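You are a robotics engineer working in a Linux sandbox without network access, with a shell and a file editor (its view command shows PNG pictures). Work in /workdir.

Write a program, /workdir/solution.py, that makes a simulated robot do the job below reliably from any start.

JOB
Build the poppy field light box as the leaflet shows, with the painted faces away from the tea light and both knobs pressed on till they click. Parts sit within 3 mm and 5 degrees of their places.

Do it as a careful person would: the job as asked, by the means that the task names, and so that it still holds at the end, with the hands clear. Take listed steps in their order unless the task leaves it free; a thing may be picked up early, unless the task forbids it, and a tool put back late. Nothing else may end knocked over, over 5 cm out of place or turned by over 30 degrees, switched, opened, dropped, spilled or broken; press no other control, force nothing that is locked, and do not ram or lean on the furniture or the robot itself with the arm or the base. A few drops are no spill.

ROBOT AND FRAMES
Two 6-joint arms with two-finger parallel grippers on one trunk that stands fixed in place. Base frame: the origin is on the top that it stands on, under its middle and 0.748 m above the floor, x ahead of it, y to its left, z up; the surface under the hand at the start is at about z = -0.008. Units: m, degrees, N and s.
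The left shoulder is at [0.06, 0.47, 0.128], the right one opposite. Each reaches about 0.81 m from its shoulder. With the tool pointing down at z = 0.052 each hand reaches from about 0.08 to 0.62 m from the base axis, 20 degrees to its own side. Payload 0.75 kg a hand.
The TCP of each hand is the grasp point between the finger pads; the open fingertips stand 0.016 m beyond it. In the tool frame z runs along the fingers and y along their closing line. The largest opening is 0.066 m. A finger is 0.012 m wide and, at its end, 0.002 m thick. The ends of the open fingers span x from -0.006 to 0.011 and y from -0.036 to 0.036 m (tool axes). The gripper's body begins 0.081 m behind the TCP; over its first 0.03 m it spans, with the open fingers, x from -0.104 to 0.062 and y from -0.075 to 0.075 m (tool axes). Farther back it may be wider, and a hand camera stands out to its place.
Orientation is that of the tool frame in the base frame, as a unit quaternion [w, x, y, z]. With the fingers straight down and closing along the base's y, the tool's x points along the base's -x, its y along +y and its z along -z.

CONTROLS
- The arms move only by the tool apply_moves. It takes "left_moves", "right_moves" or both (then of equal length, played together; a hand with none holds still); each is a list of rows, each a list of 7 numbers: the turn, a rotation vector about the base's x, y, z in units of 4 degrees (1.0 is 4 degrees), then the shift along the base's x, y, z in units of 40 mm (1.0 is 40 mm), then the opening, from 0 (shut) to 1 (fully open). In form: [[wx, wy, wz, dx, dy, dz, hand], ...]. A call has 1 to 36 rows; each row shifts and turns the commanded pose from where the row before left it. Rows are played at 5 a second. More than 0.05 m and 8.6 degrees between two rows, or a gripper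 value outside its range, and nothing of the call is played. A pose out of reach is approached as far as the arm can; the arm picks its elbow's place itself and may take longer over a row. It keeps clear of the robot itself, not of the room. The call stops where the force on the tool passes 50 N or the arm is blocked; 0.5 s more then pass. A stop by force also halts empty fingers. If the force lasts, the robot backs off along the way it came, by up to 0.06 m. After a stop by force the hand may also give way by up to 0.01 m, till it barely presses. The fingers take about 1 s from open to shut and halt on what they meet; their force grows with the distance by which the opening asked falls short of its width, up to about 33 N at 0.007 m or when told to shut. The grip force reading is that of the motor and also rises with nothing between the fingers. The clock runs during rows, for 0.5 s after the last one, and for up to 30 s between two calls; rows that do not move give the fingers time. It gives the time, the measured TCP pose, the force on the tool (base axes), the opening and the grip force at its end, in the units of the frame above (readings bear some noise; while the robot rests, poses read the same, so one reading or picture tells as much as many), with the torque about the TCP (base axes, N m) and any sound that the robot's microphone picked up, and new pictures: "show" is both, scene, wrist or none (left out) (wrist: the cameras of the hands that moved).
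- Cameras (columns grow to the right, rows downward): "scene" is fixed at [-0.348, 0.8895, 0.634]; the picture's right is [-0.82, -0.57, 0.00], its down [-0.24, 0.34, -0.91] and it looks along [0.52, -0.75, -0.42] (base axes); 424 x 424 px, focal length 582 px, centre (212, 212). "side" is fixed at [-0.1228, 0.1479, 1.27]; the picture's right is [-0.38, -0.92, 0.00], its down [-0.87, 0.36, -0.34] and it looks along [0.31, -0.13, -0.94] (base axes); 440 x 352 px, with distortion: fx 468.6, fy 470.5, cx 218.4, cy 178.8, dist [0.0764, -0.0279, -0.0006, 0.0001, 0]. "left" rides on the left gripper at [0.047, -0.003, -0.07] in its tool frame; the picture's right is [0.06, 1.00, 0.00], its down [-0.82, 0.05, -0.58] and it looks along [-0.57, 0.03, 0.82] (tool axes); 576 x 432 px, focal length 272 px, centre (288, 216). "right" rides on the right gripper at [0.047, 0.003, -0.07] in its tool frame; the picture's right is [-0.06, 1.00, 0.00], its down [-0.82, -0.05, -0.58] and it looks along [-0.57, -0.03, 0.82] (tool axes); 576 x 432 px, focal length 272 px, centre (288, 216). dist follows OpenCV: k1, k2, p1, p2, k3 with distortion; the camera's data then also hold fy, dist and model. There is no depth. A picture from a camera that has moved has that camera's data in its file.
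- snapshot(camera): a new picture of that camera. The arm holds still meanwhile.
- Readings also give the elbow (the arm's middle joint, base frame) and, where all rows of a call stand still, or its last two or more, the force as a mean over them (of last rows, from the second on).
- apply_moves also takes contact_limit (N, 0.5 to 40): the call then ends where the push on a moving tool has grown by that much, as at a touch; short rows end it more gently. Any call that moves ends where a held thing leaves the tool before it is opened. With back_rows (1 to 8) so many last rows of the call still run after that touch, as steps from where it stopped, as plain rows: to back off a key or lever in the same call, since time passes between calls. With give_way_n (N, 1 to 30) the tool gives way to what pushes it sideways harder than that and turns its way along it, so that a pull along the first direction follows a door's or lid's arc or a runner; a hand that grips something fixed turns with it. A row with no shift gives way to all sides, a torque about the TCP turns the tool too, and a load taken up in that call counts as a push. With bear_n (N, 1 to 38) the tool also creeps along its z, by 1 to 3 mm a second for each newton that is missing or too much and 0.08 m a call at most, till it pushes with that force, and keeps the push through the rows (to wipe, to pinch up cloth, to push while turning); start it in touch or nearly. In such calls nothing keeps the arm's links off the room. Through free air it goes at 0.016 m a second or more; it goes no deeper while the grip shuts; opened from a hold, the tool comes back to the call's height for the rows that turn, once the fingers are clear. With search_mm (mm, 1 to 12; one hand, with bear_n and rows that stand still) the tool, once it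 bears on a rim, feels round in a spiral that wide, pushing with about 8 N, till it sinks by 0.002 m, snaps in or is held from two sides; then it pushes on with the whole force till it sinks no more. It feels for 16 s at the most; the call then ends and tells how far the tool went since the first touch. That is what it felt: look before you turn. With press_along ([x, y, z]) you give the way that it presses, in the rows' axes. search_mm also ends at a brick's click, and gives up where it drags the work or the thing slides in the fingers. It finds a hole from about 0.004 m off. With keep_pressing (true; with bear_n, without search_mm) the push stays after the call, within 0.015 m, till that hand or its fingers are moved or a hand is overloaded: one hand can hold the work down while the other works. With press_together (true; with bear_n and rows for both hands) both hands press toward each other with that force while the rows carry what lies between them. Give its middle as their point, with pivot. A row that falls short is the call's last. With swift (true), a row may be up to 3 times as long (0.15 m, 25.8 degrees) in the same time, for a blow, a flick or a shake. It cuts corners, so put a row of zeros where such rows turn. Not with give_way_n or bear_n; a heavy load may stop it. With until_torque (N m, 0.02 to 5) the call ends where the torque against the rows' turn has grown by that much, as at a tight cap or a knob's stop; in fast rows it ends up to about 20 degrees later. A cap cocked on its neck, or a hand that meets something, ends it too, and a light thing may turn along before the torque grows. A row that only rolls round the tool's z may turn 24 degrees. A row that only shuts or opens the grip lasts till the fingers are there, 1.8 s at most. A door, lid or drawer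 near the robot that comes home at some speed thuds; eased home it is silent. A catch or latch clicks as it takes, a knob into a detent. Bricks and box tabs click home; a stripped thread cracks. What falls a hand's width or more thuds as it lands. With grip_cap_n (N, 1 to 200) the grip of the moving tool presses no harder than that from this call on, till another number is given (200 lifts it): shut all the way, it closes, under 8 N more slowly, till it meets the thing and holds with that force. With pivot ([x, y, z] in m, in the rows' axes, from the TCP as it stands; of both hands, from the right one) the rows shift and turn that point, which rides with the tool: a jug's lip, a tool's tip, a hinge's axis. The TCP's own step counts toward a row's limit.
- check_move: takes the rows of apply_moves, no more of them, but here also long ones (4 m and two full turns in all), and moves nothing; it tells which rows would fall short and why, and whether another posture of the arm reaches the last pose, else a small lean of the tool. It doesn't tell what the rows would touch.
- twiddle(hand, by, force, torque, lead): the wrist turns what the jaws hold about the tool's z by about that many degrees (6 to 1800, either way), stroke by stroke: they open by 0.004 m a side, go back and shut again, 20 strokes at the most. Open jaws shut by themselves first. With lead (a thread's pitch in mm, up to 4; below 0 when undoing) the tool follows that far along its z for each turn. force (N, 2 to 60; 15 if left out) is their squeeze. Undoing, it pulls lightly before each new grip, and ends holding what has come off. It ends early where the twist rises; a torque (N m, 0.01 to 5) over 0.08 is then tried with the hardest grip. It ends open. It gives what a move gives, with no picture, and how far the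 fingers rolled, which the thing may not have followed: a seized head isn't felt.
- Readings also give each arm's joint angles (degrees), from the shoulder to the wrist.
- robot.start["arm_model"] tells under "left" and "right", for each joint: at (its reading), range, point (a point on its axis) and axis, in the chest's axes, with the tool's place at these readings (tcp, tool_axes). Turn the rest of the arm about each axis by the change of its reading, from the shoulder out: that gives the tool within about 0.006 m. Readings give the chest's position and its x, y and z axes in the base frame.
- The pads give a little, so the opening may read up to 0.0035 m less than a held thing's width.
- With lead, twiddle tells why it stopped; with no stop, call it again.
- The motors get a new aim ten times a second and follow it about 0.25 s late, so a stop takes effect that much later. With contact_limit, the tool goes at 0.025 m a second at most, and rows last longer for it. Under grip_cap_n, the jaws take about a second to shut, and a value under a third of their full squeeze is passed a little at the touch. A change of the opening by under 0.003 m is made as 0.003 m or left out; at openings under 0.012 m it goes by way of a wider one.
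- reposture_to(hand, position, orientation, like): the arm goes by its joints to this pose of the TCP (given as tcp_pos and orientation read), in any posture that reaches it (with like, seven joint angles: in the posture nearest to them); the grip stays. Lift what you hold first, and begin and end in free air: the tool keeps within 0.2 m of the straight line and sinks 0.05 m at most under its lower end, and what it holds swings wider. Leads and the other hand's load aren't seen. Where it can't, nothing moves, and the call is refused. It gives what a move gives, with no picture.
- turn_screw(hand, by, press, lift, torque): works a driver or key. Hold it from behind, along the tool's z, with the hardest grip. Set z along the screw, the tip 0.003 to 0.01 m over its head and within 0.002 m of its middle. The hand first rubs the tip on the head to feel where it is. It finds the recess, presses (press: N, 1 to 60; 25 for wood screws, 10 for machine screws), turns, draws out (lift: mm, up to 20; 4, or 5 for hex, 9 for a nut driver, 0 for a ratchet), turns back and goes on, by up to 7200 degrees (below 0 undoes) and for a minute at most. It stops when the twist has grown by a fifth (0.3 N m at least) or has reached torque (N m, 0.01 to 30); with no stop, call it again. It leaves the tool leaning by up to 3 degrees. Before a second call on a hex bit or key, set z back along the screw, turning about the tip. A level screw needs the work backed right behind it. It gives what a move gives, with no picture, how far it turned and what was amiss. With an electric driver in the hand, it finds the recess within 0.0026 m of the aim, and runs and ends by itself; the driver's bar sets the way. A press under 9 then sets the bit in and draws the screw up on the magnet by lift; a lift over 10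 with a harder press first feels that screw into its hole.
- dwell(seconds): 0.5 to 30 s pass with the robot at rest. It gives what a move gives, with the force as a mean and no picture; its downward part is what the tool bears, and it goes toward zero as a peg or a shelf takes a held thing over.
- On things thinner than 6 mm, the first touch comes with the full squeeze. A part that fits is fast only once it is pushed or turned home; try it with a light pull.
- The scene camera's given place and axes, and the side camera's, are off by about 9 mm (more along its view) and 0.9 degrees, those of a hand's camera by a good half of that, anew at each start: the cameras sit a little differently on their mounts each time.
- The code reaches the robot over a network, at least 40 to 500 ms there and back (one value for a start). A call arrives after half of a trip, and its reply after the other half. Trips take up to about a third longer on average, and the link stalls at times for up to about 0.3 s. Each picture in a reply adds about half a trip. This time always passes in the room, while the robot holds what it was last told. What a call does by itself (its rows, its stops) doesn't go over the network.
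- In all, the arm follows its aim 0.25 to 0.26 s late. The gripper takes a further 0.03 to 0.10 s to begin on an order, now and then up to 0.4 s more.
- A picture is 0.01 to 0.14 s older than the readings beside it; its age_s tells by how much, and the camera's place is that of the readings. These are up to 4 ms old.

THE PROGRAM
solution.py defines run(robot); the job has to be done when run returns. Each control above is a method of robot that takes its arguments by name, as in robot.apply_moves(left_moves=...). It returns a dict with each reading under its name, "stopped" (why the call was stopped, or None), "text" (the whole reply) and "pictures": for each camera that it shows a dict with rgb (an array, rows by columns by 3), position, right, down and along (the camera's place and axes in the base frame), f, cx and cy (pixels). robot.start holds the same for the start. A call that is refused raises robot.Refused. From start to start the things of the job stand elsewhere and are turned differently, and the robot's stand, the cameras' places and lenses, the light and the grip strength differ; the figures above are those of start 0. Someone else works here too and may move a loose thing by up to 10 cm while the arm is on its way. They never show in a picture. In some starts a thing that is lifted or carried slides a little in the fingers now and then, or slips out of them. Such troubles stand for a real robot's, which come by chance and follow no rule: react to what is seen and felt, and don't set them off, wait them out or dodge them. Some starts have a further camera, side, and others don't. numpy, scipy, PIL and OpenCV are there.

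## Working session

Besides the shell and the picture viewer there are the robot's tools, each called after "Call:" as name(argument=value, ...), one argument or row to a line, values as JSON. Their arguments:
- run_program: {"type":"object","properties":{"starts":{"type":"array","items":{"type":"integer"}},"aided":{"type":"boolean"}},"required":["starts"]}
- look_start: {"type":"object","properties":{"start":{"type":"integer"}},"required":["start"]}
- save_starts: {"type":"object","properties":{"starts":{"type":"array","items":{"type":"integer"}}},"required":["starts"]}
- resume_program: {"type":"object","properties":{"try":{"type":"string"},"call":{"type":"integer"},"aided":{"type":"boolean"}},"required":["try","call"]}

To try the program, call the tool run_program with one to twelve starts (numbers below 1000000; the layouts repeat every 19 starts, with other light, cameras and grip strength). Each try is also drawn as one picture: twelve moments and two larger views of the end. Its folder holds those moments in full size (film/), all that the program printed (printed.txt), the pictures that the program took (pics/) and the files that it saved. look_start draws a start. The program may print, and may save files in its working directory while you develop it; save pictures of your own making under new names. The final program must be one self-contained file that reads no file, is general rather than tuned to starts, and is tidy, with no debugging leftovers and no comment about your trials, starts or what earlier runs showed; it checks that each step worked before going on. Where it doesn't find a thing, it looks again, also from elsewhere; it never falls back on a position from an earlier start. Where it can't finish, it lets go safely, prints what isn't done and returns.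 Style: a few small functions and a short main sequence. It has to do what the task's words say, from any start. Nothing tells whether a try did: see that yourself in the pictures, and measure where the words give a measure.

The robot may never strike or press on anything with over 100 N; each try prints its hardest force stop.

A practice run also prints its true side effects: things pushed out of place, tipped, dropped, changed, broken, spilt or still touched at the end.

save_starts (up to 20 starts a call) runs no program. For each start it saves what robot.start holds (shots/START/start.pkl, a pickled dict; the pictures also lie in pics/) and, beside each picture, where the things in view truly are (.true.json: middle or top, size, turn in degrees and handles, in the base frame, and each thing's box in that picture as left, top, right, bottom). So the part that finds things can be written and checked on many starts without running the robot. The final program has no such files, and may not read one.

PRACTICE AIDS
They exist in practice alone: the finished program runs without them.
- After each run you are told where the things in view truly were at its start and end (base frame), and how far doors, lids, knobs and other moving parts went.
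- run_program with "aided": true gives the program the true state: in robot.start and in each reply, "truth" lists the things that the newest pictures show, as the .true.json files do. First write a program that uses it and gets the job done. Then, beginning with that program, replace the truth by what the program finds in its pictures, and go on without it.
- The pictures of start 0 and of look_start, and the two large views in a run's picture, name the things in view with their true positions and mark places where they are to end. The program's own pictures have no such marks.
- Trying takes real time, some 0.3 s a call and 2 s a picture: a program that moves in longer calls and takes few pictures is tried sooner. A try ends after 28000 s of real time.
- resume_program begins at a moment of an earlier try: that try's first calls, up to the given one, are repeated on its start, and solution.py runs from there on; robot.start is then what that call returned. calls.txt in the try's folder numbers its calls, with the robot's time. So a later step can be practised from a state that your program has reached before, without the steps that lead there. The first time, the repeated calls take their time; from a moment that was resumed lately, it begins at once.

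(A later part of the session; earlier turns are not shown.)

```bash
cd /workdir && cat src/d_vision.py
```

```text
# ---------------------------------------------------------------- vision

SURPRISE = 45


class View:
    """A picture of a hand camera, with maps of its edges and colours."""

    def __init__(self, arm, picture):
        self.arm, self.camera, self.focal, self.q = arm, arm.camera, picture['f'], arm.q
        self.centre = np.array([picture['cx'], picture['cy']]) - 0.5
        self.rgb = np.float32(picture['rgb'])
        self.size = np.array(self.rgb.shape[1::-1])
        self.cache = {}

    def pixels(self, points):
        return points[..., :2] / np.maximum(points[..., 2:], 1) * self.focal + self.centre

    def edge_maps(self, blur):
        """For eight directions, how strongly an edge across that direction stands out."""
        if blur not in self.cache:
            soft = cv2.GaussianBlur(np.sqrt(self.rgb + 8) * 20, (0, 0), 0.8)
            gx, gy = cv2.Sobel(soft, -1, 1, 0) / 8, cv2.Sobel(soft, -1, 0, 1) / 8
            xx, xy, yy = (gx * gx).sum(2), (gx * gy).sum(2), (gy * gy).sum(2)
            maps = []
            for angle in np.arange(8) * np.pi / 8:
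                c, s = np.float32([np.cos(angle), np.sin(angle)])
                power = xx * c * c + 2 * xy * c * s + yy * s * s
                edge = power / (power + 30) * (power / (xx + yy + 0.01)) ** 5
                maps.append(cv2.GaussianBlur(cv2.dilate(edge, np.ones((int(blur) * 2 - 1,) * 2)), (0, 0), blur * 0.7))
            self.cache[blur] = np.array(maps) - 0.7 * cv2.blur(np.mean(maps, 0), (25, 25))
        return self.cache[blur]

    def colour_map(self, colour):
        if colour not in self.cache:
            r, g, b = cv2.split(cv2.GaussianBlur(self.rgb, (0, 0), 1) + 5)
            warm, red = (r - b) / (r + b), (r - g) / (r + g)
            test = {'wood': np.minimum((warm - 0.1) / 0.08, (r - 55) / 25),
                    'brown': np.min([(0.14 - abs(red - 0.16)) / 0.04, (warm + 0.02) / 0.05, (145 - g) / 35], 0),
                    'white': np.minimum((0.17 - abs(warm)) / 0.06, (g - 85) / 50)}[colour]
            self.cache[colour] = np.clip(test, 0, 1)
        return self.cache[colour]

    def lookup(self, maps, pixels, *layer):
        x, y = np.moveaxis(np.clip(pixels + 0.5, 0, self.size - 1).astype(int), -1, 0)
        return maps[(*layer, y, x)] * ((pixels > 0) & (pixels < self.size - 1)).all(-1)

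    def inside(self, points):
        pixels = self.pixels(points)
        return (points[:, 2] > 25) & (pixels > 5).all(1) & (pixels < self.size - 6).all(1)

    def sees(self, points, without=()):
        camera = self.camera.pose()
        seen = self.inside(carry(inv(camera), points))
        seen[seen] = ~hidden(points[seen], camera[:3, 3], screens(self.arm.scene, without))
        return seen

    def edges_of(self, body):
        rows = body.shape.outline(self.camera.pose_in(body)[:3, 3])
        return rows[self.sees(carry(body.pose(), rows[:, :3]))]

    def paint_of(self, body):
        """Points that should show the body's colour, and points around a knob that should not, with their weights."""
        core, middle = body.shape.core[self.sees(carry(body.pose(), body.shape.core), [body])], body.shape.middle
        halo = middle + 1.35 * (self.edges_of(body)[::2, :3] - middle) if body.shape is KNOB else core[:0]
        return np.vstack([core, halo]), np.r_[np.ones(len(core)) / max(1, len(core)), -np.ones(len(halo)) / max(1, len(halo))]

    def slopes(self, seen, rows):
        """Pixels and normals of edge samples, and their shift along the normal for each twist of the body."""
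        points = carry(seen, rows[:, :3])
        pixels = self.pixels(points)
        normals = unit(self.pixels(points + 0.1 * rows[:, 3:] @ seen[:3, :3].T) - pixels)[:, ::-1] * (-1, 1)
        pull = np.c_[normals, -(normals * points[:, :2]).sum(1) / points[:, 2]] * self.focal / points[:, 2:]
        pull = pull @ seen[:3, :3]
        return pixels, normals, np.c_[np.cross(rows[:, :3], pull), pull]

    def twists(self, body):
        """From the filter's errors to the body's twist against this camera, in the body's frame."""
        return adjoint(inv(body.pose())) @ (body.jacobian() - self.camera.jacobian())

    def nearest_edges(self, pixels, normals, reach):
        """How far along each normal the picture has an edge, and how strong it is."""
        steps = np.arange(-reach - 1, reach + 1.01, 0.25)
        along = normals[:, ::-1] * (-1, 1)
        places = pixels[:, None, None] + steps[:, None, None] * normals[:, None, None]
        places = np.float32(places + np.array([-1.5, -0.5, 0.5, 1.5])[:, None] * along[:, None, None])
        strips = cv2.remap(self.rgb, places.reshape(len(pixels), -1, 2), None, cv2.INTER_CUBIC,
                           borderMode=cv2.BORDER_REPLICATE).reshape(len(pixels), len(steps), 4, 3)
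        profile, slant = strips.mean(2), (strips[:, :, 2:] - strips[:, :, :2]).mean(2) / 2
        rise = norm(profile[:, 5:] - profile[:, :-5], axis=2) / 1.25
        steps, level = (steps[5:] + steps[:-5]) / 2, np.sqrt(profile[:, 2:-3].mean(2).clip(0) / 100 + 0.15)
        before, peak, after = rise[:, :-2], rise[:, 1:-1], rise[:, 2:]
        sharp = (peak > after) & (peak >= before) & (peak > 2 * norm(slant[:, 3:-4], axis=2))
        strength = sharp * peak / level[:, 1:-1]
        best = (np.minimum(strength, 25) * np.exp(-(steps[1:-1] / reach) ** 2 * 1.5)).argmax(1)
        a, b, c, strength = (v[np.arange(len(best)), best] for v in (before, peak, after, strength))
        return steps[best + 1] + 0.125 * np.clip((a - c) / (a - 2 * b + c - 1e-6), -1, 1), strength


def screens(scene, without=()):
    return np.concatenate([scene.solids(without), *(arm.solids() for arm in scene.arms)])


def snap(arm):
    """Takes a picture. What the filter has learnt of the arms' local error fades as they move."""
    scene = arm.scene
    for each in scene.arms:
        keep, slot = np.exp(-norm(each.q - each.looked_from) / 60), each.tool.slot
        scene.covariance[slot] *= keep
        scene.covariance[:, slot] *= keep
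        each.tool.loosen((1 - keep ** 2) * WOBBLE)
        each.tool.local, each.looked_from = pose_of(keep * twist_of(each.tool.local)), each.q
    reply = arm.robot.snapshot(camera=arm.side)
    scene.listen(reply)
    return View(arm, reply['pictures'][arm.side])


def information(view, bodies):
    """How much a picture from the camera's present place would tell about the bodies."""
    rows = [view.slopes(body.pose_in(view.camera), view.edges_of(body))[2] @ view.twists(body) for body in bodies]
    rows = np.vstack([slopes / max(1, len(slopes) / 100) ** 0.25 for slopes in rows])
    return np.linalg.slogdet(np.eye(rows.shape[1]) + rows.T @ rows @ view.arm.scene.covariance)[1]


def rough_fits(body, views, colour):
    """Samples the filter's uncertainty and climbs on the edge maps. Returns the two best (score, correction)."""
    covariance, parts = body.scene.covariance, []
    for view in views:
        rows = view.edges_of(body)
        if len(rows) > 5:
            rows, seen = rows[::len(rows) // 130 + 1], body.pose_in(view.camera)
            parts.append((view, seen, rows[:, :3], *view.slopes(seen, rows)[1:], view.twists(body), view.paint_of(body)))
    if not parts:
        return []
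    values, vectors = np.linalg.eigh(covariance)
    root = vectors * np.sqrt(values.clip(0))
    moves = np.vstack([slopes @ twists @ root for *_, slopes, twists, _ in parts])
    pixels, axes = np.linalg.svd(moves / np.sqrt(len(moves)), full_matrices=False)[1:]
    axes, pixels = root @ axes[pixels > 0.15].T, pixels[pixels > 0.15]
    taken = body.scene.solids([body, body.scene.tray]) if body in body.scene.loose() else []

    def score(samples, blur):
        total = -0.006 * (samples ** 2).sum(1)
        for view, seen, points, normals, _, twists, (paint, shares) in parts:
            poses = seen @ pose_of(samples @ (twists @ axes).T)
            layer = np.round(np.arctan2(normals[:, 1], normals[:, 0]) * 8 / np.pi).astype(int) % 8
            value = view.lookup(view.edge_maps(blur), view.pixels(carry(poses, points)), layer).mean(1)
            if colour and len(paint):
                value += 0.3 * (view.lookup(view.colour_map(colour), view.pixels(carry(poses, paint))) @ shares - 1)
            if len(taken):
                value -= distance(carry(view.camera.pose() @ poses, body.shape.middle[None]), taken)[:, 0] < 6
            total += value * len(points) / len(moves)
        return total

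    count = int(np.clip(10 * np.prod(np.maximum(1, pixels / 1.2)), 60, 6000))
    samples = 1.2 * RNG.standard_normal((count, len(pixels)))
    samples[0] = 0
    values = np.concatenate([score(chunk, 3) for chunk in np.array_split(samples, len(samples) // 2000 + 1)])
    for keep, step, blur in (60, 4, 3), (40, 2.5, 3), (30, 2, 2), (20, 1.5, 2), (12, 1, 1), (8, 0.7, 1), (6, 0.4, 1):
        samples = samples[np.argsort(-values)[:keep]]
        jitter = RNG.standard_normal((len(samples), 14, len(pixels))) * np.minimum(0.6, 0.7 * step / pixels)
        jitter[:, 0] = 0
        trials = samples[:, None] + jitter
        values = score(np.concatenate(trials), blur).reshape(len(samples), -1)
        samples, values = trials[np.arange(len(samples)), values.argmax(1)], values.max(1)
    best = []
    for i in np.argsort(-values):
        if all(norm((samples[i] - samples[j]) * pixels) > 1.5 for j in best):
            best.append(i)
    return [(values[i], axes @ samples[i]) for i in best[:2]]


def fine_fit(body, views, colour, error):
    """An iterated filter update from a rough correction. Returns how well the body then matches, 0 to 1."""
    scene = body.scene
    scene.correct(error)
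    prior, one = scene.covariance, np.eye(len(error))
    for reach in (3, 2, 2, 1.5):
        slopes, gaps, weights = [], [], []
        for view in views:
            rows = view.edges_of(body)
            if len(rows):
                pixels, normals, slope = view.slopes(body.pose_in(view.camera), rows)
                gap, strength = view.nearest_edges(pixels, normals, reach)
                slopes.append(slope @ view.twists(body))
                gaps.append(gap)
                weights.append(np.clip((strength - 3) / 12, 0, 1) / (0.3 + (0.35 * norm(slope[:, 3:], axis=1)) ** 2))
        if sum(map(len, gaps)) < 8:
            return 0
        slopes, gaps, weights, before = np.vstack(slopes), np.concatenate(gaps), np.concatenate(weights), error
        for _ in range(4):
            misses = gaps - slopes @ (error - before)
            weighted = slopes.T * weights / (1 + (misses / (0.3 * reach)) ** 2) / max(1, len(gaps) / 100) ** 0.5
            gain = prior @ inv(one + weighted @ slopes @ prior)
            error = gain @ weighted @ (gaps + slopes @ before)
        scene.correct(error - before)
    scene.covariance = (gain + gain.T) / 2
    match = np.mean((weights > 0) / (1 + (misses / 0.9) ** 4))
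    for view in views * bool(colour):
        paint, shares = view.paint_of(body)
        if (shares > 0).sum() > 3:
            hits = view.lookup(view.colour_map(colour), view.pixels(carry(body.pose_in(view.camera), paint)))
            match *= np.clip(hits @ shares / 0.5, 0, 1)
    body.surprise = error @ weighted @ (gaps - slopes @ (error - before))
    return match * min(1, SURPRISE / body.surprise)


def locate(body, views, guesses=(), need=None):
    """Fits a body where it is expected, or else around each guess (parent, pose, covariance). True if it is there."""
    scene = body.scene
    saved, fits = scene.save(), []
    for guess in guesses or [None]:
        body.known = True
        if guess:
            body.hang(*guess)
        colour = (guess or body in scene.loose()) and body.shape.colour
        fits += [(value, colour, error, scene.save()) for value, error in rough_fits(body, views, colour)]
    best, body.match = saved, 0
    fits.sort(key=lambda fit: -fit[0])
    for value, colour, error, state in fits[:4]:
        if value > fits[0][0] - 0.08:
            scene.restore(state)
            match = fine_fit(body, views, colour, error)
            if guesses:
                match *= min(1, len(views[0].edges_of(body)) / body.shape.enough)
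            if match > body.match:
                best, body.match = scene.save(), match
    found = body.match > (need or body.shape.need)
    scene.restore(best if found else saved)
    return found
```

```bash
cd /workdir && cat src/e_motion.py src/f_survey.py
```

```text
# ---------------------------------------------------------------- motion

ROOM = np.array([block((-900, 1500), (-1500, 1500), (-500, 0)), block((-400, 40), (-45, 45), (0, 900)),
                 block((-400, 58), (-58, 58), (0, 75)), block((-900, 1500), (-1500, -553), (0, 1500)),
                 block((-900, 1500), (553, 1500), (0, 1500)), block((130, 600), (400, 600), (0, 55)),
                 block((130, 600), (-600, -400), (0, 55))])
CRUISE = 150


def clearance(arm, q, opening, without=(), laden=True, alone=False):
    """The least gap between the arm, in each of the postures q, and everything else."""
    scene, other = arm.scene, arm.other()
    centres, radii = arm.balls(q, opening, laden)
    solids = np.concatenate([scene.solids([arm.load, other.load, *without]), ROOM @ inv(scene.table.pose()), *scene.unseen])
    low, high = centres.reshape(-1, 3).min(0), centres.reshape(-1, 3).max(0)
    nearest = (solids[..., :3] * np.where(solids[..., :3] > 0, low, high)).sum(-1) + solids[..., 3]
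    gaps = (distance(centres, solids[nearest.max(1) <= max(80, nearest.max(1).min())]) - radii).min(-1)
    if alone:
        return gaps
    far_centres, far_radii = other.balls(np.array([other.q, *other.claims]), other.grip)
    far_centres, far_radii = far_centres.reshape(-1, 3), np.tile(far_radii, len(far_centres))
    apart = (cdist(centres.reshape(-1, 3), far_centres) - far_radii).min(1).reshape(centres.shape[:-1])
    return np.minimum(gaps, (apart - radii).min(-1) - 8)


def strain(q):
    """A cost that grows towards the joints' limits, and is infinite beyond them."""
    slack = np.minimum(q - LOWEST, HIGHEST - q)
    cost = (np.maximum(0, 1 - slack / (10, 10, 25, 25, 25, 20)) ** 2).sum(-1) * 2
    return np.where((slack >= 0).all(-1), cost, np.inf)


def route(arm, goal, opening):
    """Postures that lead to the goal clear of everything: two trees grown towards each other, then cut short."""
    ends = np.array([arm.q, goal])
    margin = min(11, clearance(arm, ends, opening).min() - 1.5)
    weights = np.array([1, 1, 0.8, 0.5, 0.5, 0.3])

    def free(a, b):
        return clearance(arm, np.linspace(a, b, int(norm((a - b) * weights) / 1.5) + 2), opening).min() > margin

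    trees = [[ends[0]]], [[ends[1]]]
    way = list(ends) if free(*ends) else None
    for attempt in range(0 if way else 700):
        middle = ends[0] + RNG.uniform(-0.1, 1.1) * (ends[1] - ends[0])
        via = np.clip(middle + RNG.standard_normal(6) * min(30, 6 + attempt / 6) / weights ** 0.5, LOWEST, HIGHEST)
        if clearance(arm, via[None], opening)[0] > margin:
            branches = [min(tree, key=lambda branch: norm((branch[-1] - via) * weights)) for tree in trees]
            reached = [free(branch[-1], via) for branch in branches]
            if all(reached):
                way = branches[0] + [via] + branches[1][::-1]
                break
            for tree, branch in itertools.compress(zip(trees, branches), reached):
                tree.append(branch + [via])
    if way is None:
        raise Trouble(f'no free way for the {arm.side} arm')
    for _ in range(20 * (len(way) > 2)):
        i, j = np.sort(RNG.choice(len(way) - 1, 2, replace=False))
        a, b = [way[k] + RNG.random() * (way[k + 1] - way[k]) for k in (i, j)]
        if free(a, b):
            way = way[:i + 1] + [a, b] + way[j + 1:]
    return np.array(way)


def eased(count):
    return (1 - np.cos(np.linspace(0, np.pi, int(count) + 2)[1:])) / 2


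def travel(arm, goal, grip=None):
    way = route(arm, goal, arm.opening if grip is None else max(grip, arm.opening))
    marks = np.r_[0, np.cumsum(norm(np.diff(way, axis=0) / (2.6, 2.6, 3, 5, 4.5, 5.5), axis=1) + 1e-6)]
    at = eased(marks[-1] * (1.25 if arm.load else 1) + 1) * marks[-1]
    arm.follow(np.stack([np.interp(at, marks, angles) for angles in way.T], 1), grip)


def glide(arm, tool, step=12, grip=None, free=True):
    """Moves the tool along a straight line."""
    start = arm.tool.pose()
    twist = twist_of(inv(start) @ tool)
    shares = eased(max(norm(twist[3:]) / step, np.degrees(norm(twist[:3])) / 3))
    path = arm.solve(start @ pose_of(np.outer(shares, twist)))
    if not (path[:, 2] > LOWEST[2] - 9).all() or abs(np.diff([arm.q, *path], axis=0)).max() > 25:
        raise Trouble(f'out of the {arm.side} arm\'s reach')
    arm.follow(path, grip, free)


def settle(arm, tool, points, tolerance, rounds=5):
    """Backs up and comes down again till these points of the tool frame are in place, above all sideways.

    Every joint thus arrives the way it will go on, with its play taken up. Returns the miss.
    """
    goal, above = arm.solve(np.array([tool, shift(z=5) @ tool]))
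    back = np.where(above > goal, 1, -1) * np.maximum(abs(above - goal), 0.3)
    for attempt in range(rounds + 1):
        miss = norm((carry(tool, points) - carry(arm.tool.pose(), points)) * (1, 1, 0.4), axis=1).max()
        if attempt == rounds or miss < tolerance and (attempt or tolerance > 1):
            return miss
        arm.follow(goal + np.outer([1, 1, 0.5, 0], back))


def rise(arm, height):
    """Raises the tool straight up by that much, or as far as the arm reaches with ease."""
    tools = np.array([shift(z=z) for z in np.linspace(0, height, 21)]) @ arm.tool.pose()
    fine = np.isfinite(strain(arm.solve(tools)))
    fine[:3] = True
    if height > 5:
        glide(arm, tools[np.cumprod(fine).sum() - 1])


def park(arm):
    rest = arm.solve(shift(280, 300 * arm.sign, 270) @ turn(Z, -35 * arm.sign) @ DOWN)
    if abs(rest - arm.q).max() > 6:
        travel(arm, rest, None if arm.load else 66)


def viewpoints(arm, target, distances, elevations):
    """Free postures, drawn at random, in which the arm's camera faces the target."""
    bearing, elevation, away, high, flip = RNG.uniform((0, elevations[0], distances[0], -3, 0),
                                                       (360, elevations[1], distances[1], 22, 1.3), (900, 5)).T
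    cameras = shift(*target) @ turn(Z, bearing) @ turn(Y, 90 + elevation) @ turn(Z, np.where(flip < 1, 90, -90))
    cameras[:, :3, 3] -= cameras[:, :3, 2] * away[:, None]
    options = arm.solve(cameras @ turn(X, -high) @ inv(arm.camera.local))
    options = options[strain(options) < 1.2][:400]
    return list(options[clearance(arm, options, 66) > 15]) if len(options) else []


def look(arm, target, merit, distances=(190, 300), elevations=(15, 85), shoot=True):
    """Takes a picture of the target from the place, among many tried, that has the highest merit."""
    options = []
    for wider in range(8):
        if len(options) < 25:
            options += viewpoints(arm, target, np.add(distances, (0, 25 * wider)), np.add(elevations, (0, 4 * wider)))
    blank, here, merits = View(arm, arm.robot.start['pictures'][arm.side]), (arm.q, arm.opening), []
    for arm.q in options[:40]:
        arm.opening = 66
        merits.append(merit(blank) - norm(arm.q - here[0]) / 400)
    arm.q, arm.opening = here
    for best in np.argsort(merits)[::-1][:4]:
        try:
            travel(arm, options[best], 66)
            return snap(arm) if shoot else None
        except Trouble:
            continue
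    raise Trouble(f'no place for the {arm.side} camera')


# ---------------------------------------------------------------- finding things

PAINTS = {'blue': (35, 70, 135), 'purple': (65, 45, 105), 'yellow': (150, 115, 35), 'red': (130, 40, 50),
          'green': (35, 80, 45)}
PALE = 150, 130, 100
LYING = shift(-12, 0, 8) @ turn(Y, 83.2)


class Kit(Scene):
    """The robot and the things of the job."""

    def __init__(self, robot):
        super().__init__()
        self.left, self.right = Arm(self, robot, 'left'), Arm(self, robot, 'right')
        self.base = Body(self, 'base', BASE)
        self.rack, self.leaflet = Body(self, 'panel rack', FULL_RACK), Body(self, 'leaflet', LEAFLET)
        self.light, self.roof = Body(self, 'tea light', LIGHT), Body(self, 'roof', ROOF)
        self.panels = [Body(self, 'panel', PANEL) for _ in SLOTS]
        self.walls = [Body(self, 'side wall', WALL) for _ in range(2)]
        self.knobs = [Body(self, 'knob', KNOB) for _ in range(2)]
        self.worker, self.grasp = self.right, None

    def ground(self, point):
        """The height of the table, or of the parts board's floor, under a point."""
        over = self.tray.known and (abs(carry(inv(self.tray.local), np.array([point]))[0, :2]) < (113, 128)).all()
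        return FLOOR if over else 0


def guesses_for(kit, body, centre, size):
    """The ways in which a thing may stand or lie in a region."""
    yaws = {BASE: range(0, 360, 20), LEAFLET: [-90], TRAY: [-100, -80], FULL_RACK: [-100, -80],
            LIGHT: [0], KNOB: [0]}.get(body.shape, range(0, 180, 20))
    small = body.shape.skin is not None
    if body.parent and not small:
        yaws = heading(body.local) + np.arange(-40, 41, 20)
    rests = [turn(Z, yaw) for yaw in yaws]
    if body.shape is KNOB:
        rests += [turn(Z, yaw) @ LYING for yaw in range(0, 360, 30)]
    guesses = [(*place, spread(1.5, 1.5)) for place in body.places.values()]
    return guesses + [(kit.table, shift(*place[:2], kit.ground(place) * small) @ rest,
                       spread((0, 0, 9), (35, 35, 0), inv(rest) @ shift(z=rest[2, 3])))
                      for place in region(centre, size, 110) for rest in rests if body.shape is not PANEL]


def region(centre, size, step):
    return grid(*[(c - s / 2, c + s / 2) for c, s in zip(centre, np.ones(2) * size)], (0, 0), step)


def resting(body, degrees, mm):
    """The uncertainty of a thing that may have been pushed along the table."""
    return spread((0, 0, degrees), (mm, mm, 0), inv(body.pose()) @ shift(*body.middle()))


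def lay(kit, part):
    """Sets a loose part on what is under it, so that it goes along when that is moved."""
    ground, pose = kit.ground(part.middle()), part.pose_in(kit.table)
    lift = ground - round(carry(pose, part.shape.skin)[:, 2].min() / FLOOR) * FLOOR
    under = kit.tray if ground else kit.table
    part.hang(under, kit.table.pose_in(under) @ shift(z=lift) @ pose, resting(part, 3, 2 + abs(lift) / 2))


def spot(kit, body, view, centre, size):
    """Searches one picture for a thing."""
    saved = kit.save()
    found = locate(body, [view], guesses_for(kit, body, centre, size), body.shape.need + 0.07)
    if found and body in kit.loose():
        lay(kit, body)
        found = locate(body, [view])
    if not found:
        kit.restore(saved)
    return found


def track(kit, view, bodies):
    """Refits those of the things that the picture shows well. One that is not where it was counts as a change."""
    for body in bodies:
        if body in kit.loose():
            body.loosen(resting(body, 2, 1))
        shown = body.known and len(view.edges_of(body)) / body.shape.enough
        if shown > 0.6 and not locate(body, [view], need=0.56) and shown > 1.3:
            body.known = body not in kit.loose()
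            kit.changes += body.known
            spot(kit, body, view, body.middle()[:2], 110)


def find(kit, arm, bodies, centre, size, looks=4):
    """Looks over a region, from a new side each time, till all these things are found."""
    cover, reach = region(centre, np.add(size, 100), 25) + (0, 0, 10), ((260, 380), (45, 85))
    if bodies == [kit.leaflet]:
        cover, reach = carry(shift(*centre) @ turn(Z, -90), LEAFLET.edges[:, :3] * 1.15), ((330, 450), (15, 50))
    fresh = np.ones(len(cover))
    for _ in range(looks):
        view = look(arm, cover.mean(0), lambda view: 12 * fresh @ view.sees(cover) / fresh.sum(), *reach)
        fresh[view.sees(cover)] *= 0.4
        track(kit, view, [kit.base, kit.tray, kit.rack, *kit.loose()])
        for body in bodies:
            if not body.known:
                spot(kit, body, view, centre, size)
        if all(body.known for body in bodies):
            return True
    return False


def study(kit, arm, bodies):
    """One more picture, from where it tells most about these things and about the arm itself."""
    track(kit, look(arm, bodies[0].middle(), lambda view: information(view, bodies)), bodies)


def name_panels(kit):
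    """Tells the panels apart by the paint on their top bars, and turns each one's -y to its painted face."""
    bars = {side: np.array([(x, 2.2 * side, 95.5) for x in range(-50, 51, 5)]) for side in (-1, 1)}
    references = chroma(np.array([*PAINTS.values(), PALE]))
    seen = {(panel, side): [] for panel in kit.panels for side in bars}
    costs = np.full((5, 2, 5), 9.0)

    def shown(view, panel, side):
        points = carry(panel.pose(), bars[side])
        return points[view.sees(points) & (unit(view.camera.pose()[:3, 3] - points) @ panel.pose()[:3, 1] * side > 0.3)]

    def merit(view):
        return sum(min(len(shown(view, *face)), 12) / 6 for face, colours in seen.items()
                   if len(colours) < 8 and costs[kit.panels.index(face[0])].min() > 1) + sum(
            len(shown(view, panel, -1)) for panel in kit.panels) / 100

    for _ in range(5):
        view = look(kit.left, kit.rack.pose()[:3, 3] + (0, 0, 80), merit, (190, 290), (25, 65))
        track(kit, view, [kit.rack, kit.base])
        for panel in kit.panels:
            locate(panel, [view])
        for (panel, side), colours in seen.items():
            x, y = np.round(view.pixels(carry(inv(view.camera.pose()), shown(view, panel, side)))).astype(int).T
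            colours += list(view.rgb[y, x])
            if len(colours) > 4:
                misses = norm(references - np.median(chroma(np.array(colours)), 0), axis=1)
                costs[kit.panels.index(panel), int(side > 0)] = 9 if misses.argmin() == 5 else misses[:5]
        rows, paints = linear_sum_assignment(costs.min(1))
        if costs.min(1)[rows, paints].max() < 1:
            for panel, paint, cost in zip(kit.panels, paints, costs):
                panel.name = list(PAINTS)[paint] + ' panel'
                panel.hang(kit.rack, panel.local @ turn(Z, 180 * cost[:, paint].argmin()), spread(0.3, 0.3))
                panel.places[False] = kit.rack, panel.local
            kit.panels = [kit.panels[i] for i in np.argsort(paints)]
            return
    raise Trouble('the panels could not be told apart')


def chroma(colours):
    logs = np.log(colours + 15.0)
    return logs - logs.mean(1, keepdims=True)


def calibrate(kit):
    """Finds the big things and views them from several sides. False if one of them did not stay put meanwhile."""
    changes = kit.changes
    for arm, bodies, centre, size, studies in (
            (kit.right, [kit.base], (240, 0), (110, 0), [[kit.base]]),
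            (kit.right, [kit.tray], (290, -240), (100, 0), []),
            (kit.right, [*kit.walls, kit.roof], (290, -210), 110, [[kit.tray, kit.base]] * 2 + [[kit.base]]),
            (kit.left, [kit.rack], (280, 220), (100, 0), [[kit.rack, kit.base]] * 2 + [[kit.base]]),
            (kit.right, [kit.leaflet], (440, 0), (70, 0), [[kit.base, kit.leaflet]])):
        park(arm.other())
        if not (find(kit, arm, bodies, centre, size) or find(kit, arm, bodies, centre, np.add(size, 110))):
            return False
        for group in studies:
            study(kit, arm, group)
        if kit.changes > changes:
            return False
    return True


def survey(kit):
    """Finds everything, calibrating both arms on the way."""
    kit.unseen = [[block((60, 520), (-420, 420), (0, 135)), block((400, 700), (-300, 300), (0, 270))]]
    for arm in kit.arms:
        arm.anchor(arm.solve(shift(*np.clip(arm.tool.pose()[:3, 3], (0, -400, 260), (320, 400, 400))) @ DOWN))
        park(arm)
    blank = kit.save()
    for _ in range(6):
        if calibrate(kit):
            break
        kit.restore(blank)
    else:
        raise Trouble('the base, the boards and the leaflet were not all found')
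    kit.rack.shape = RACK
    for panel, y in zip(kit.panels, SLOTS):
        panel.hang(kit.rack, shift(0, y, FLOOR), spread(0.3, 0.3))
        panel.known = True
    find(kit, kit.right, [kit.roof, *kit.walls, kit.light, *kit.knobs], kit.tray.local[:2, 3], 110)
    park(kit.right)
    name_panels(kit)
    park(kit.left)
    kit.unseen = []
```

```bash
cd /workdir && cat src/g_job.py src/h_handle.py src/z_main.py
```

```text
# ---------------------------------------------------------------- planning

class Handling:
    """How a kind of part is held and fitted. `way` leads from over its seat into it, in stages that are checked."""

    def __init__(self, width, height, depth, entry, way, sides=(0, 180), offsets=(0,), symmetric=True, force=200):
        self.width, self.entry, self.way, self.drop = width, entry, way, way[-1][-1][2, 3]
        self.sides, self.symmetric, self.round, self.force = np.array(sides), symmetric, len(sides) > 2, force
        ways = list(itertools.product(offsets, range(-90, 91, 10)))
        self.grasps = turn(Z, self.sides)[:, None] @ np.array(
            [shift(x, 0, height) @ turn(Y, tilt) @ DOWN @ shift(z=depth - TIP) for x, tilt in ways])
        self.costs = np.array([(x / 40) ** 2 for x, _ in ways])
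        self.pinch = shift(z=TIP - depth)


def down(*heights):
    return [shift(z=z) for z in heights]


def corner_first(x, z):
    return shift(70 + x, 0, z) @ turn(Y, 3) @ shift(-70)


ROUND = range(0, 360, 20)
HANDLING = {
    LIGHT: Handling(38, 14, 5, 6, [down(10), down(2, 0)], ROUND, force=6),
    PANEL: Handling(4, 95, 11, 12, [[corner_first(-1.8, 16)], [corner_first(-1.8, 7.8), corner_first(1.7, 7.8),
                                                                shift(1.5, 0, 6.5), shift(z=0.3)]],
                    offsets=(0, -20, 20, -40, 40), symmetric=False),
    WALL: Handling(14, 84.5, 5.5, 106, [down(110), down(102, 97), down(75, 50, 30, 14), down(6)],
                   offsets=(-10, 10, -30, 30)),
    ROOF: Handling(16, 17, 6, 17.5, [down(21.5), down(13.5, 9.5), down(0.5)], offsets=(0, -15, 15)),
    KNOB: Handling(20, 16.5, 5.5, 10.5, [down(14.5), down(6.5, 2.5)], ROUND),
}
BACK, SLACK = shift(z=-55), 16


def holds(arm, part, pose, lift, slack):
    """The cost of each grasp of the part at this pose, with room to back off and to lift; infinite if it fails."""
    how = HANDLING[part.shape]
    tools = pose @ how.grasps
    postures = arm.solve(np.array([tools, shift(z=lift) @ tools, tools @ BACK]))
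    tilt = np.degrees(np.arccos(-tools[..., 2, 2].clip(-1, 1)))
    costs = strain(postures[:2]).sum(0) + strain(postures[2]) / 4 + (tilt / 35) ** 2 + how.costs
    costs += np.where(np.isfinite(strain(arm.solve(shift(z=max(lift, CRUISE - pose[2, 3])) @ tools))), 0, 1)
    costs[abs(tools[..., 2, 1]) > 0.2] = np.inf
    able = np.isfinite(costs)
    if able.any():
        gaps = clearance(arm, postures[:, able], how.width + slack, [part], laden=False, alone=True).min(0)
        costs[able] += np.where(gaps > -0.5, np.exp(-gaps / 2) / (4 if part.shape is WALL else 1), np.inf)
    return costs


def pickings(arm, part, pose):
    return holds(arm, part, pose, 30, SLACK)


def best_way(part, starts, ends):
    """The cheapest grasp that suits both poses: its cost, the grasp, and the part's turn at the end."""
    how = HANDLING[part.shape]
    costs = starts + (ends.min(0) if how.symmetric else ends)
    side, way = np.unravel_index(costs.argmin(), costs.shape)
    end_side = ends[:, way].argmin() if how.symmetric else side
    return costs[side, way], how.grasps[side, way], turn(Z, how.sides[end_side] - how.sides[side])


def free_spots(kit, part):
    """Places where the part can rest on its own, clear of everything."""
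    solids = np.concatenate([kit.solids([part]), ROOM[1:] @ inv(kit.table.pose())])
    rests = [turn(Z, yaw) for yaw in ((0,) if part.shape is KNOB else (0, 45, 90, 135))]
    if part.shape is KNOB and part.local[2, 2] < 0.5:
        rests += [turn(Z, yaw) @ LYING for yaw in (0, 45, 90)]
    spots = [shift(x, y, kit.ground((x, y, 0))) @ rest for x, y, _ in grid((100, 420), (-330, 110), (0, 0), 20)
             for rest in rests]
    skins = carry(np.array(spots), part.shape.skin)
    feet = skins.mean(1, keepdims=True) + (skins - skins.mean(1, keepdims=True))[:, skins[0, :, 2] < 26] * (1.3, 1.3, 1)
    feet[..., 2] = skins[..., 2].min(1, keepdims=True) + 1.5
    level = np.ptp([[kit.ground(point) for point in foot] for foot in feet], axis=1) == 0
    return [pose for pose, skin, foot in itertools.compress(zip(spots, skins, feet), level)
            if distance(carry(kit.table.pose(), foot), solids).min() > 0
            and distance(carry(kit.table.pose() @ shift(z=18), skin), solids).min() > 14]


def plan(kit, part, seat):
    """Chooses the hand, the grasp and the next place: the seat, or a free spot from which the seat is reached.

    A held part keeps its grasp. With no seat, any free spot will do.
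    """
    how = HANDLING[part.shape]
    if any(arm.load for arm in kit.arms):
        same = norm(how.grasps - kit.grasp, axis=(2, 3)) == 0
        starts = {arm: np.where(same & bool(arm.load), 0, np.inf) for arm in kit.arms}
    else:
        starts = {arm: pickings(arm, part, part.pose()) for arm in kit.arms}
    parent, pose = (kit.base, seat) if seat is not None else part.places[False]
    ends = {arm: holds(arm, part, shift(z=how.drop + 3) @ parent.pose() @ pose, how.entry - how.drop + 8, 6)
            for arm in kit.arms}
    options = []
    for arm in kit.arms:
        cost, grasp, spin = best_way(part, starts[arm], ends[arm])
        options.append((cost, arm, grasp, parent, pose @ spin))
    if min(option[0] for option in options) > 5 and part.shape is not PANEL:
        spots = free_spots(kit, part)
        ease = [sum(strain(arm.solve(kit.table.pose() @ pose @ how.grasps)).min().clip(0, 9) for arm in kit.arms
                    if np.isfinite(starts[arm].min()) or np.isfinite(ends[arm].min())) + RNG.random() * 2
                for pose in spots]
        for pose in [spots[i] for i in np.argsort(ease)[:30]]:
            there = {arm: pickings(arm, part, kit.table.pose() @ pose) for arm in kit.arms}
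            onward = min(best_way(part, there[arm], ends[arm])[0] for arm in kit.arms) if seat is not None else 0
            for arm in kit.arms:
                cost, grasp, spin = best_way(part, starts[arm], there[arm])
                options.append((cost + onward + 2, arm, grasp, kit.table, pose @ spin))
    cost, arm, kit.grasp, parent, pose = min(options, key=lambda option: option[0])
    if not np.isfinite(cost):
        raise Trouble(f'no way to take the {part.name} to its place')
    return arm, parent, pose


# ---------------------------------------------------------------- handling

def search(kit, body):
    """Finds a thing that is not where it was last seen: near that place, or else anywhere on the table."""
    last = (body if body.parent else kit.tray).middle()[:2]
    for centre, size in (last, 110), (last, 220), ((280, -220), 220), ((260, 0), 220), ((280, 220), 220):
        arm = kit.left if centre[1] > 60 else kit.right
        arm = arm.other() if arm.load else arm
        park(arm.other())
        if find(kit, arm, [body], centre, size, 3):
            return
    raise Trouble(f'the {body.name} was not found')


def check(kit, body, views):
    """Updates the pose of the base or of a board. If it has been moved, the step is given up."""
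    for degrees, mm in (0.25, 0.4), (2.5, 4):
        body.loosen(resting(body, degrees, mm))
        if sum(len(view.edges_of(body)) for view in views) < 40 or locate(body, views):
            return
    body.known = False
    spot(kit, body, views[0], body.middle()[:2], 110)
    raise Trouble(f'the {body.name} has moved')


def pick(kit, arm, part):
    """Takes a close look at the part, grips it and lifts it."""
    how, kit.worker = HANDLING[part.shape], arm
    park(arm.other())
    travel(arm, arm.solve(part.pose() @ kit.grasp @ BACK), min(66, how.width + SLACK + 10))
    view = snap(arm)
    if part.parent.shape:
        check(kit, part.parent, [view])
    part.loosen(resting(part, 4, 1.5) if part in kit.loose() else spread(1, 1))
    if not locate(part, [view]):
        part.known = False
        spot(kit, part, view, part.middle()[:2], 0)
        raise Trouble(f'the {part.name} has moved')
    tool = part.pose() @ kit.grasp
    glide(arm, tool @ shift(z=-22), grip=how.width + SLACK)
    settle(arm, tool @ shift(z=-22), how.pinch[None, :3, 3], 1.8, 2)
    glide(arm, tool, 7)
    settle(arm, tool, how.pinch[None, :3, 3], 1.2, 3)
    arm.squeeze(0, grip_cap_n=how.force)
    if not max(0.8, how.width - 4.5) < arm.opening < how.width + 2.5:
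        let_go(arm, part)
        raise Trouble(f'the {part.name} was missed')
    held = inv(kit.grasp)
    held[[X, Z], 3] = part.pose_in(arm.tool)[[X, Z], 3]
    part.places[part.parent is kit.base] = part.parent, part.local
    part.hang(arm.tool, held, spread((1, 2, 0.6), (1.5, 0.6, 1.5), inv(held) @ how.pinch))
    arm.load = part
    glide(arm, shift(z=16) @ arm.tool.pose(), 4, free=False)
    rise(arm, CRUISE - part.pose()[2, 3])


def let_go(arm, part):
    arm.load = None
    arm.squeeze(min(66, max(HANDLING[part.shape].width, arm.opening) + 7))
    glide(arm, arm.tool.pose() @ shift(z=-25), 6)
    glide(arm, arm.tool.pose() @ shift(z=-30))


def sliding(part, degrees, mm):
    """The uncertainty of a held part: the pads leave it free to shift and turn between them."""
    pinch = inv(part.local) @ HANDLING[part.shape].pinch
    return spread((0.1 + degrees / 20, degrees, 0.08), (mm, 0.05, mm), pinch)


def watch(kit, arm, part, place, heights):
    """Brings the other hand's camera to where it best sees the held part on its way down to the place."""
    postures = arm.solve(np.array(down(*heights)) @ place @ inv(part.local))
    here, saved = arm.q, kit.save()
    part.loosen(sliding(part, 3, 3))
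    kit.base.loosen(resting(kit.base, 1, 2))

    def merit(view):
        total = 0
        for arm.q in postures[[0, -1]]:
            total += information(view, [part, kit.base]) / 2
        arm.q = here
        return total

    arm.claims = list(postures)
    try:
        look(arm.other(), place[:3, 3] + (0, 0, heights[-1] / 2 + 15), merit, (170, 300), (8, 50), shoot=False)
    finally:
        arm.claims = []
        kit.restore(saved)


def measure(kit, arm, part, own=False):
    """Updates the poses of the base and of the held part, which is taken to have slid only if that fits better."""
    views = [snap(each) for each in (arm.other(), arm)[:1 + own]]
    check(kit, kit.base, views)
    saved, fits = kit.save(), {}
    for degrees, mm, doubt in (0.7, 0.4, 0), (2.5, 2, 0.05), (10, 6, 0.1):
        if max(fits, default=0) + doubt < 0.95:
            part.loosen(sliding(part, degrees, mm))
            if locate(part, views):
                fits[part.match - doubt] = kit.save()
            kit.restore(saved)
    if not fits:
        raise Trouble(f'the {part.name} is not seen in the hand')
    kit.restore(fits[max(fits)])


def offset(part, place):
    """How far the part's foot is from the place, at the most: sideways and upwards."""
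    how, pose = HANDLING[part.shape], part.pose()
    spin = heading(inv(place) @ pose)
    pose = pose @ turn(Z, -spin if how.round else -180 * round(spin / 180) * how.symmetric)
    foot = part.shape.skin[part.shape.skin[:, 2] == 0]
    misses = carry(pose, foot) - carry(place, foot)
    return norm(misses[:, :2], axis=1).max(), misses[:, 2].max()


def align(arm, part, place, tolerance):
    """Brings the held part to a place in free air."""
    tool, reach = place @ inv(part.local), part.shape.skin[:, 0].max() * (not HANDLING[part.shape].round)
    if norm((tool - arm.tool.pose())[:3, 3]) > 8:
        glide(arm, tool, 8)
    settle(arm, tool, carry(part.local, np.array([(-reach, 0, 0), (reach, 0, 0)])), tolerance)


def lower(arm, part, place):
    """Eases the held part to a place where it may touch, making up for what it falls short. False if it catches."""
    extra = np.zeros(3)
    for _ in range(3):
        glide(arm, shift(*extra) @ place @ inv(part.local), 3.5, free=False)
        miss = (place - part.pose())[:3, 3]
        if miss[2] > -1.8 and norm(miss[:2]) < 2.2:
            break
        extra = extra + miss.clip(-1.2, 1.2) * (1, 1, 0.7)
    return miss[2] > -2.6


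def enter(kit, arm, part, parent, way):
    """Leads the held part along its way, given in the parent's frame. False as soon as it catches."""
    align(arm, part, shift(z=2) @ parent.pose() @ way[0][0], 3)
    measure(kit, arm, part, own=True)
    align(arm, part, parent.pose() @ way[0][0], 0.75 if parent.shape else 2)
    for stage in way[1:]:
        places = parent.pose() @ stage
        if len(stage) > 2 and part.shape is WALL:
            for place in places:
                align(arm, part, place, 1.2)
        elif not all(lower(arm, part, place) for place in places) or part in kit.clicked:
            return part in kit.clicked
        measure(kit, arm, part)
        aside, above = offset(part, parent.pose() @ stage[-1])
        if aside > 2.5 or above > 4:
            return part in kit.clicked
    return True


def fit(kit, arm, part, parent, seat):
    """Lowers the held part into its seat, or onto a free spot, and lets go. A knob is pressed on first."""
    if parent in (kit.base, kit.rack):
        way = [[seat @ pose for pose in stage] for stage in HANDLING[part.shape].way]
    else:
        way = [[shift(z=z) @ seat] for z in (14, 0.3)]
    place, hover, drop = parent.pose() @ seat, way[0][0][2, 3] - seat[2, 3], way[-1][-1][2, 3] - seat[2, 3]
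    heights = np.linspace(hover + 4, max(hover + 16, CRUISE - place[2, 3]), 12)
    postures = arm.solve(np.array(down(*heights)) @ place @ inv(part.local))
    top = np.isfinite(strain(postures)).cumsum().argmax()
    travel(arm, postures[top])
    watch(kit, arm, part, place, np.linspace(drop, heights[top], 6))
    measure(kit, arm, part)
    part.places[parent is kit.base] = parent, seat
    for _ in range(5):
        if enter(kit, arm, part, parent, way):
            break
        glide(arm, shift(z=hover + 3 - (part.pose()[2, 3] - place[2, 3])) @ arm.tool.pose(), 6, free=False)
    else:
        raise Trouble(f'the {part.name} does not go in')
    if part.shape is KNOB and parent is kit.base:
        press(kit, arm, part)
    part.hang(parent, seat, spread((2, 1, 1), (0.7, 0.7, 3)))
    if part in kit.loose():
        lay(kit, part)
    let_go(arm, part)


def press(kit, arm, knob):
    """Pushes down on the knob, harder and harder till it clicks, and eases off."""
    start = arm.q
    for force in 12, 20, 28, 35, 42:
        if knob not in kit.clicked:
            arm.push(start, knob.middle(), force)
    arm.push(arm.q, knob.middle(), 0)


def touch(kit, part, pose):
    """Sets shut fingers where they would hold the part if it had this pose on the base. Returns their arm."""
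    how = HANDLING[part.shape]
    costs = np.array([holds(arm, part, shift(z=8) @ kit.base.pose() @ pose, 30, -how.width) for arm in kit.arms])
    if not np.isfinite(costs.min()):
        raise Trouble(f'no way to reach the {part.name}')
    hand, side, way = np.unravel_index(costs.argmin(), costs.shape)
    arm = kit.worker = kit.arms[hand]
    park(arm.other())
    travel(arm, arm.solve(shift(z=38) @ kit.base.pose() @ pose @ how.grasps[side, way]), 50)
    view = snap(arm)
    check(kit, kit.base, [view])
    locate(part, [view])
    tool = kit.base.pose() @ pose @ how.grasps[side, way]
    arm.squeeze(0)
    glide(arm, shift(z=8) @ tool, 8)
    settle(arm, shift(z=8) @ tool, how.pinch[None, :3, 3], 0.8)
    glide(arm, tool, 3, free=False)
    return arm


def straighten(kit):
    """Strokes upright the panels that have come to lean in their grooves."""
    seats = {panel: panel.places[True][1] for panel in kit.panels}
    for arm in kit.arms * 5:
        try:
            get_clear(kit, kit.worker)
            park(arm.other())
            for panel, seat in seats.items():
                panel.hang(kit.base, seat, spread((2.2, 0.1, 0.2), (0.5, 0.3, 0.3)))
            top = (kit.base.pose() @ (0, ROD_Y, WALL_TOP, 1))[:3]
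            view = look(arm, top, lambda view: information(view, [kit.base, *seats]), (130, 220), (45, 88))
            check(kit, kit.base, [view])
            found = [panel for panel in seats if locate(panel, [view])]
            leans = {(inv(seats[panel]) @ panel.local @ (0, 0, 100, 1))[1]: panel for panel in found}
            lean = max(leans, key=abs, default=0)
            if 3.5 < abs(lean) < 10:
                seat, side = seats[leans[lean]], np.sign(lean)
                arm = touch(kit, leans[lean], seat @ shift(0, lean + 6 * side, 12.5))
                stroke = kit.base.pose()[:3, 1] * (-lean - 0.5 * side)
                glide(arm, shift(*stroke) @ arm.tool.pose(), 1.5, free=False)
            elif len(found) == len(seats) and abs(lean) < 10:
                return
        except Trouble:
            continue
    print('Not sure that all panels stand upright.')


def seated(kit, part, seat):
    """Whether a part that has been let go is in its seat. In doubt, it is viewed from other sides."""
    views, seen = [snap(arm) for arm in kit.arms], 0
    for arm in kit.arms * 2:
        check(kit, kit.base, views)
        part.loosen(spread(1, 0.7))
        if sum(len(view.edges_of(part)) for view in views) > 25 and locate(part, views):
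            seen += 1
            if max(offset(part, kit.base.pose() @ seat)) < (4 if part.shape is KNOB else 2.3):
                return True
            if seen > 1:
                return False
        park(arm.other())
        views = [look(arm, part.middle(), lambda view: information(view, [part, kit.base]), (160, 280), (8, 70))]
    part.known = False
    raise Trouble(f'the {part.name} is not seen in its place')


def get_clear(kit, arm):
    """Notices a part that has slipped out of the hand, and raises the hand."""
    part = arm.load
    if part:
        arm.squeeze(0)
        if arm.opening < HANDLING[part.shape].width * 0.3:
            part.hang(kit.table, part.pose_in(kit.table), spread(1, 1))
            arm.load, part.known = None, False
    rise(arm, CRUISE - (arm.load or arm.tool).pose()[2, 3])


def move(kit, part, seat):
    """Takes the part to its seat, or to a free spot."""
    arm, parent, place = plan(kit, part, seat)
    if not arm.load:
        pick(kit, arm, part)
    fit(kit, arm, part, parent, place)


def install(kit, part, seat):
    """Works on a part till it is seen in its seat and, if it is a knob, has clicked."""
    kit.part, why = part, 'it does not sit right'
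    for _ in range(12):
        try:
            get_clear(kit, kit.worker)
            for body in kit.base, kit.tray, kit.rack, part:
                if not body.known:
                    search(kit, body)
            if part.parent is not kit.base or not (seated(kit, part, seat) or part in kit.clicked):
                move(kit, part, seat)
            elif part.shape is KNOB and part not in kit.clicked:
                press(kit, touch(kit, part, shift(z=15) @ part.local), part)
            else:
                return
        except Trouble as trouble:
            why = trouble
    raise Trouble(f'the {part.name} is not fitted ({why}), nor are the parts after it')


def steps(kit):
    """The parts and their seats on the base, in the leaflet's order."""
    yield kit.light, shift(0, 54, 9)
    for k, panel in enumerate(kit.panels):
        yield panel, shift(0, ROD_Y + 40 - 20 * k, DECK - 12)
    sides = sorted((-ROD_X, ROD_X), key=lambda x: -(kit.base.pose() @ (x, ROD_Y, 0, 1))[1])
    for wall, x in zip(sorted(kit.walls, key=lambda wall: -wall.pose()[1, 3]), sides):
        yield wall, shift(x, ROD_Y, DECK) @ turn(Z, 90)
    yield kit.roof, shift(0, ROD_Y, WALL_TOP)
    for knob, x in zip(kit.knobs, sides):
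        yield knob, shift(x, ROD_Y, ROOF_TOP)


def withdraw(kit):
    """Puts down what is still held and takes both hands clear."""
    for _ in range(4):
        try:
            get_clear(kit, kit.worker)
            if kit.worker.load:
                move(kit, kit.worker.load, None)
            for arm in kit.arms:
                park(arm)
            return
        except Trouble as trouble:
            print('While clearing the hands:', trouble)


def run(robot):
    kit = Kit(robot)
    try:
        survey(kit)
        for part, seat in steps(kit):
            if part is kit.roof:
                straighten(kit)
            install(kit, part, seat)
        print('The light box is built.')
    except Trouble as trouble:
        print('Not done:', trouble)
    withdraw(kit)
```

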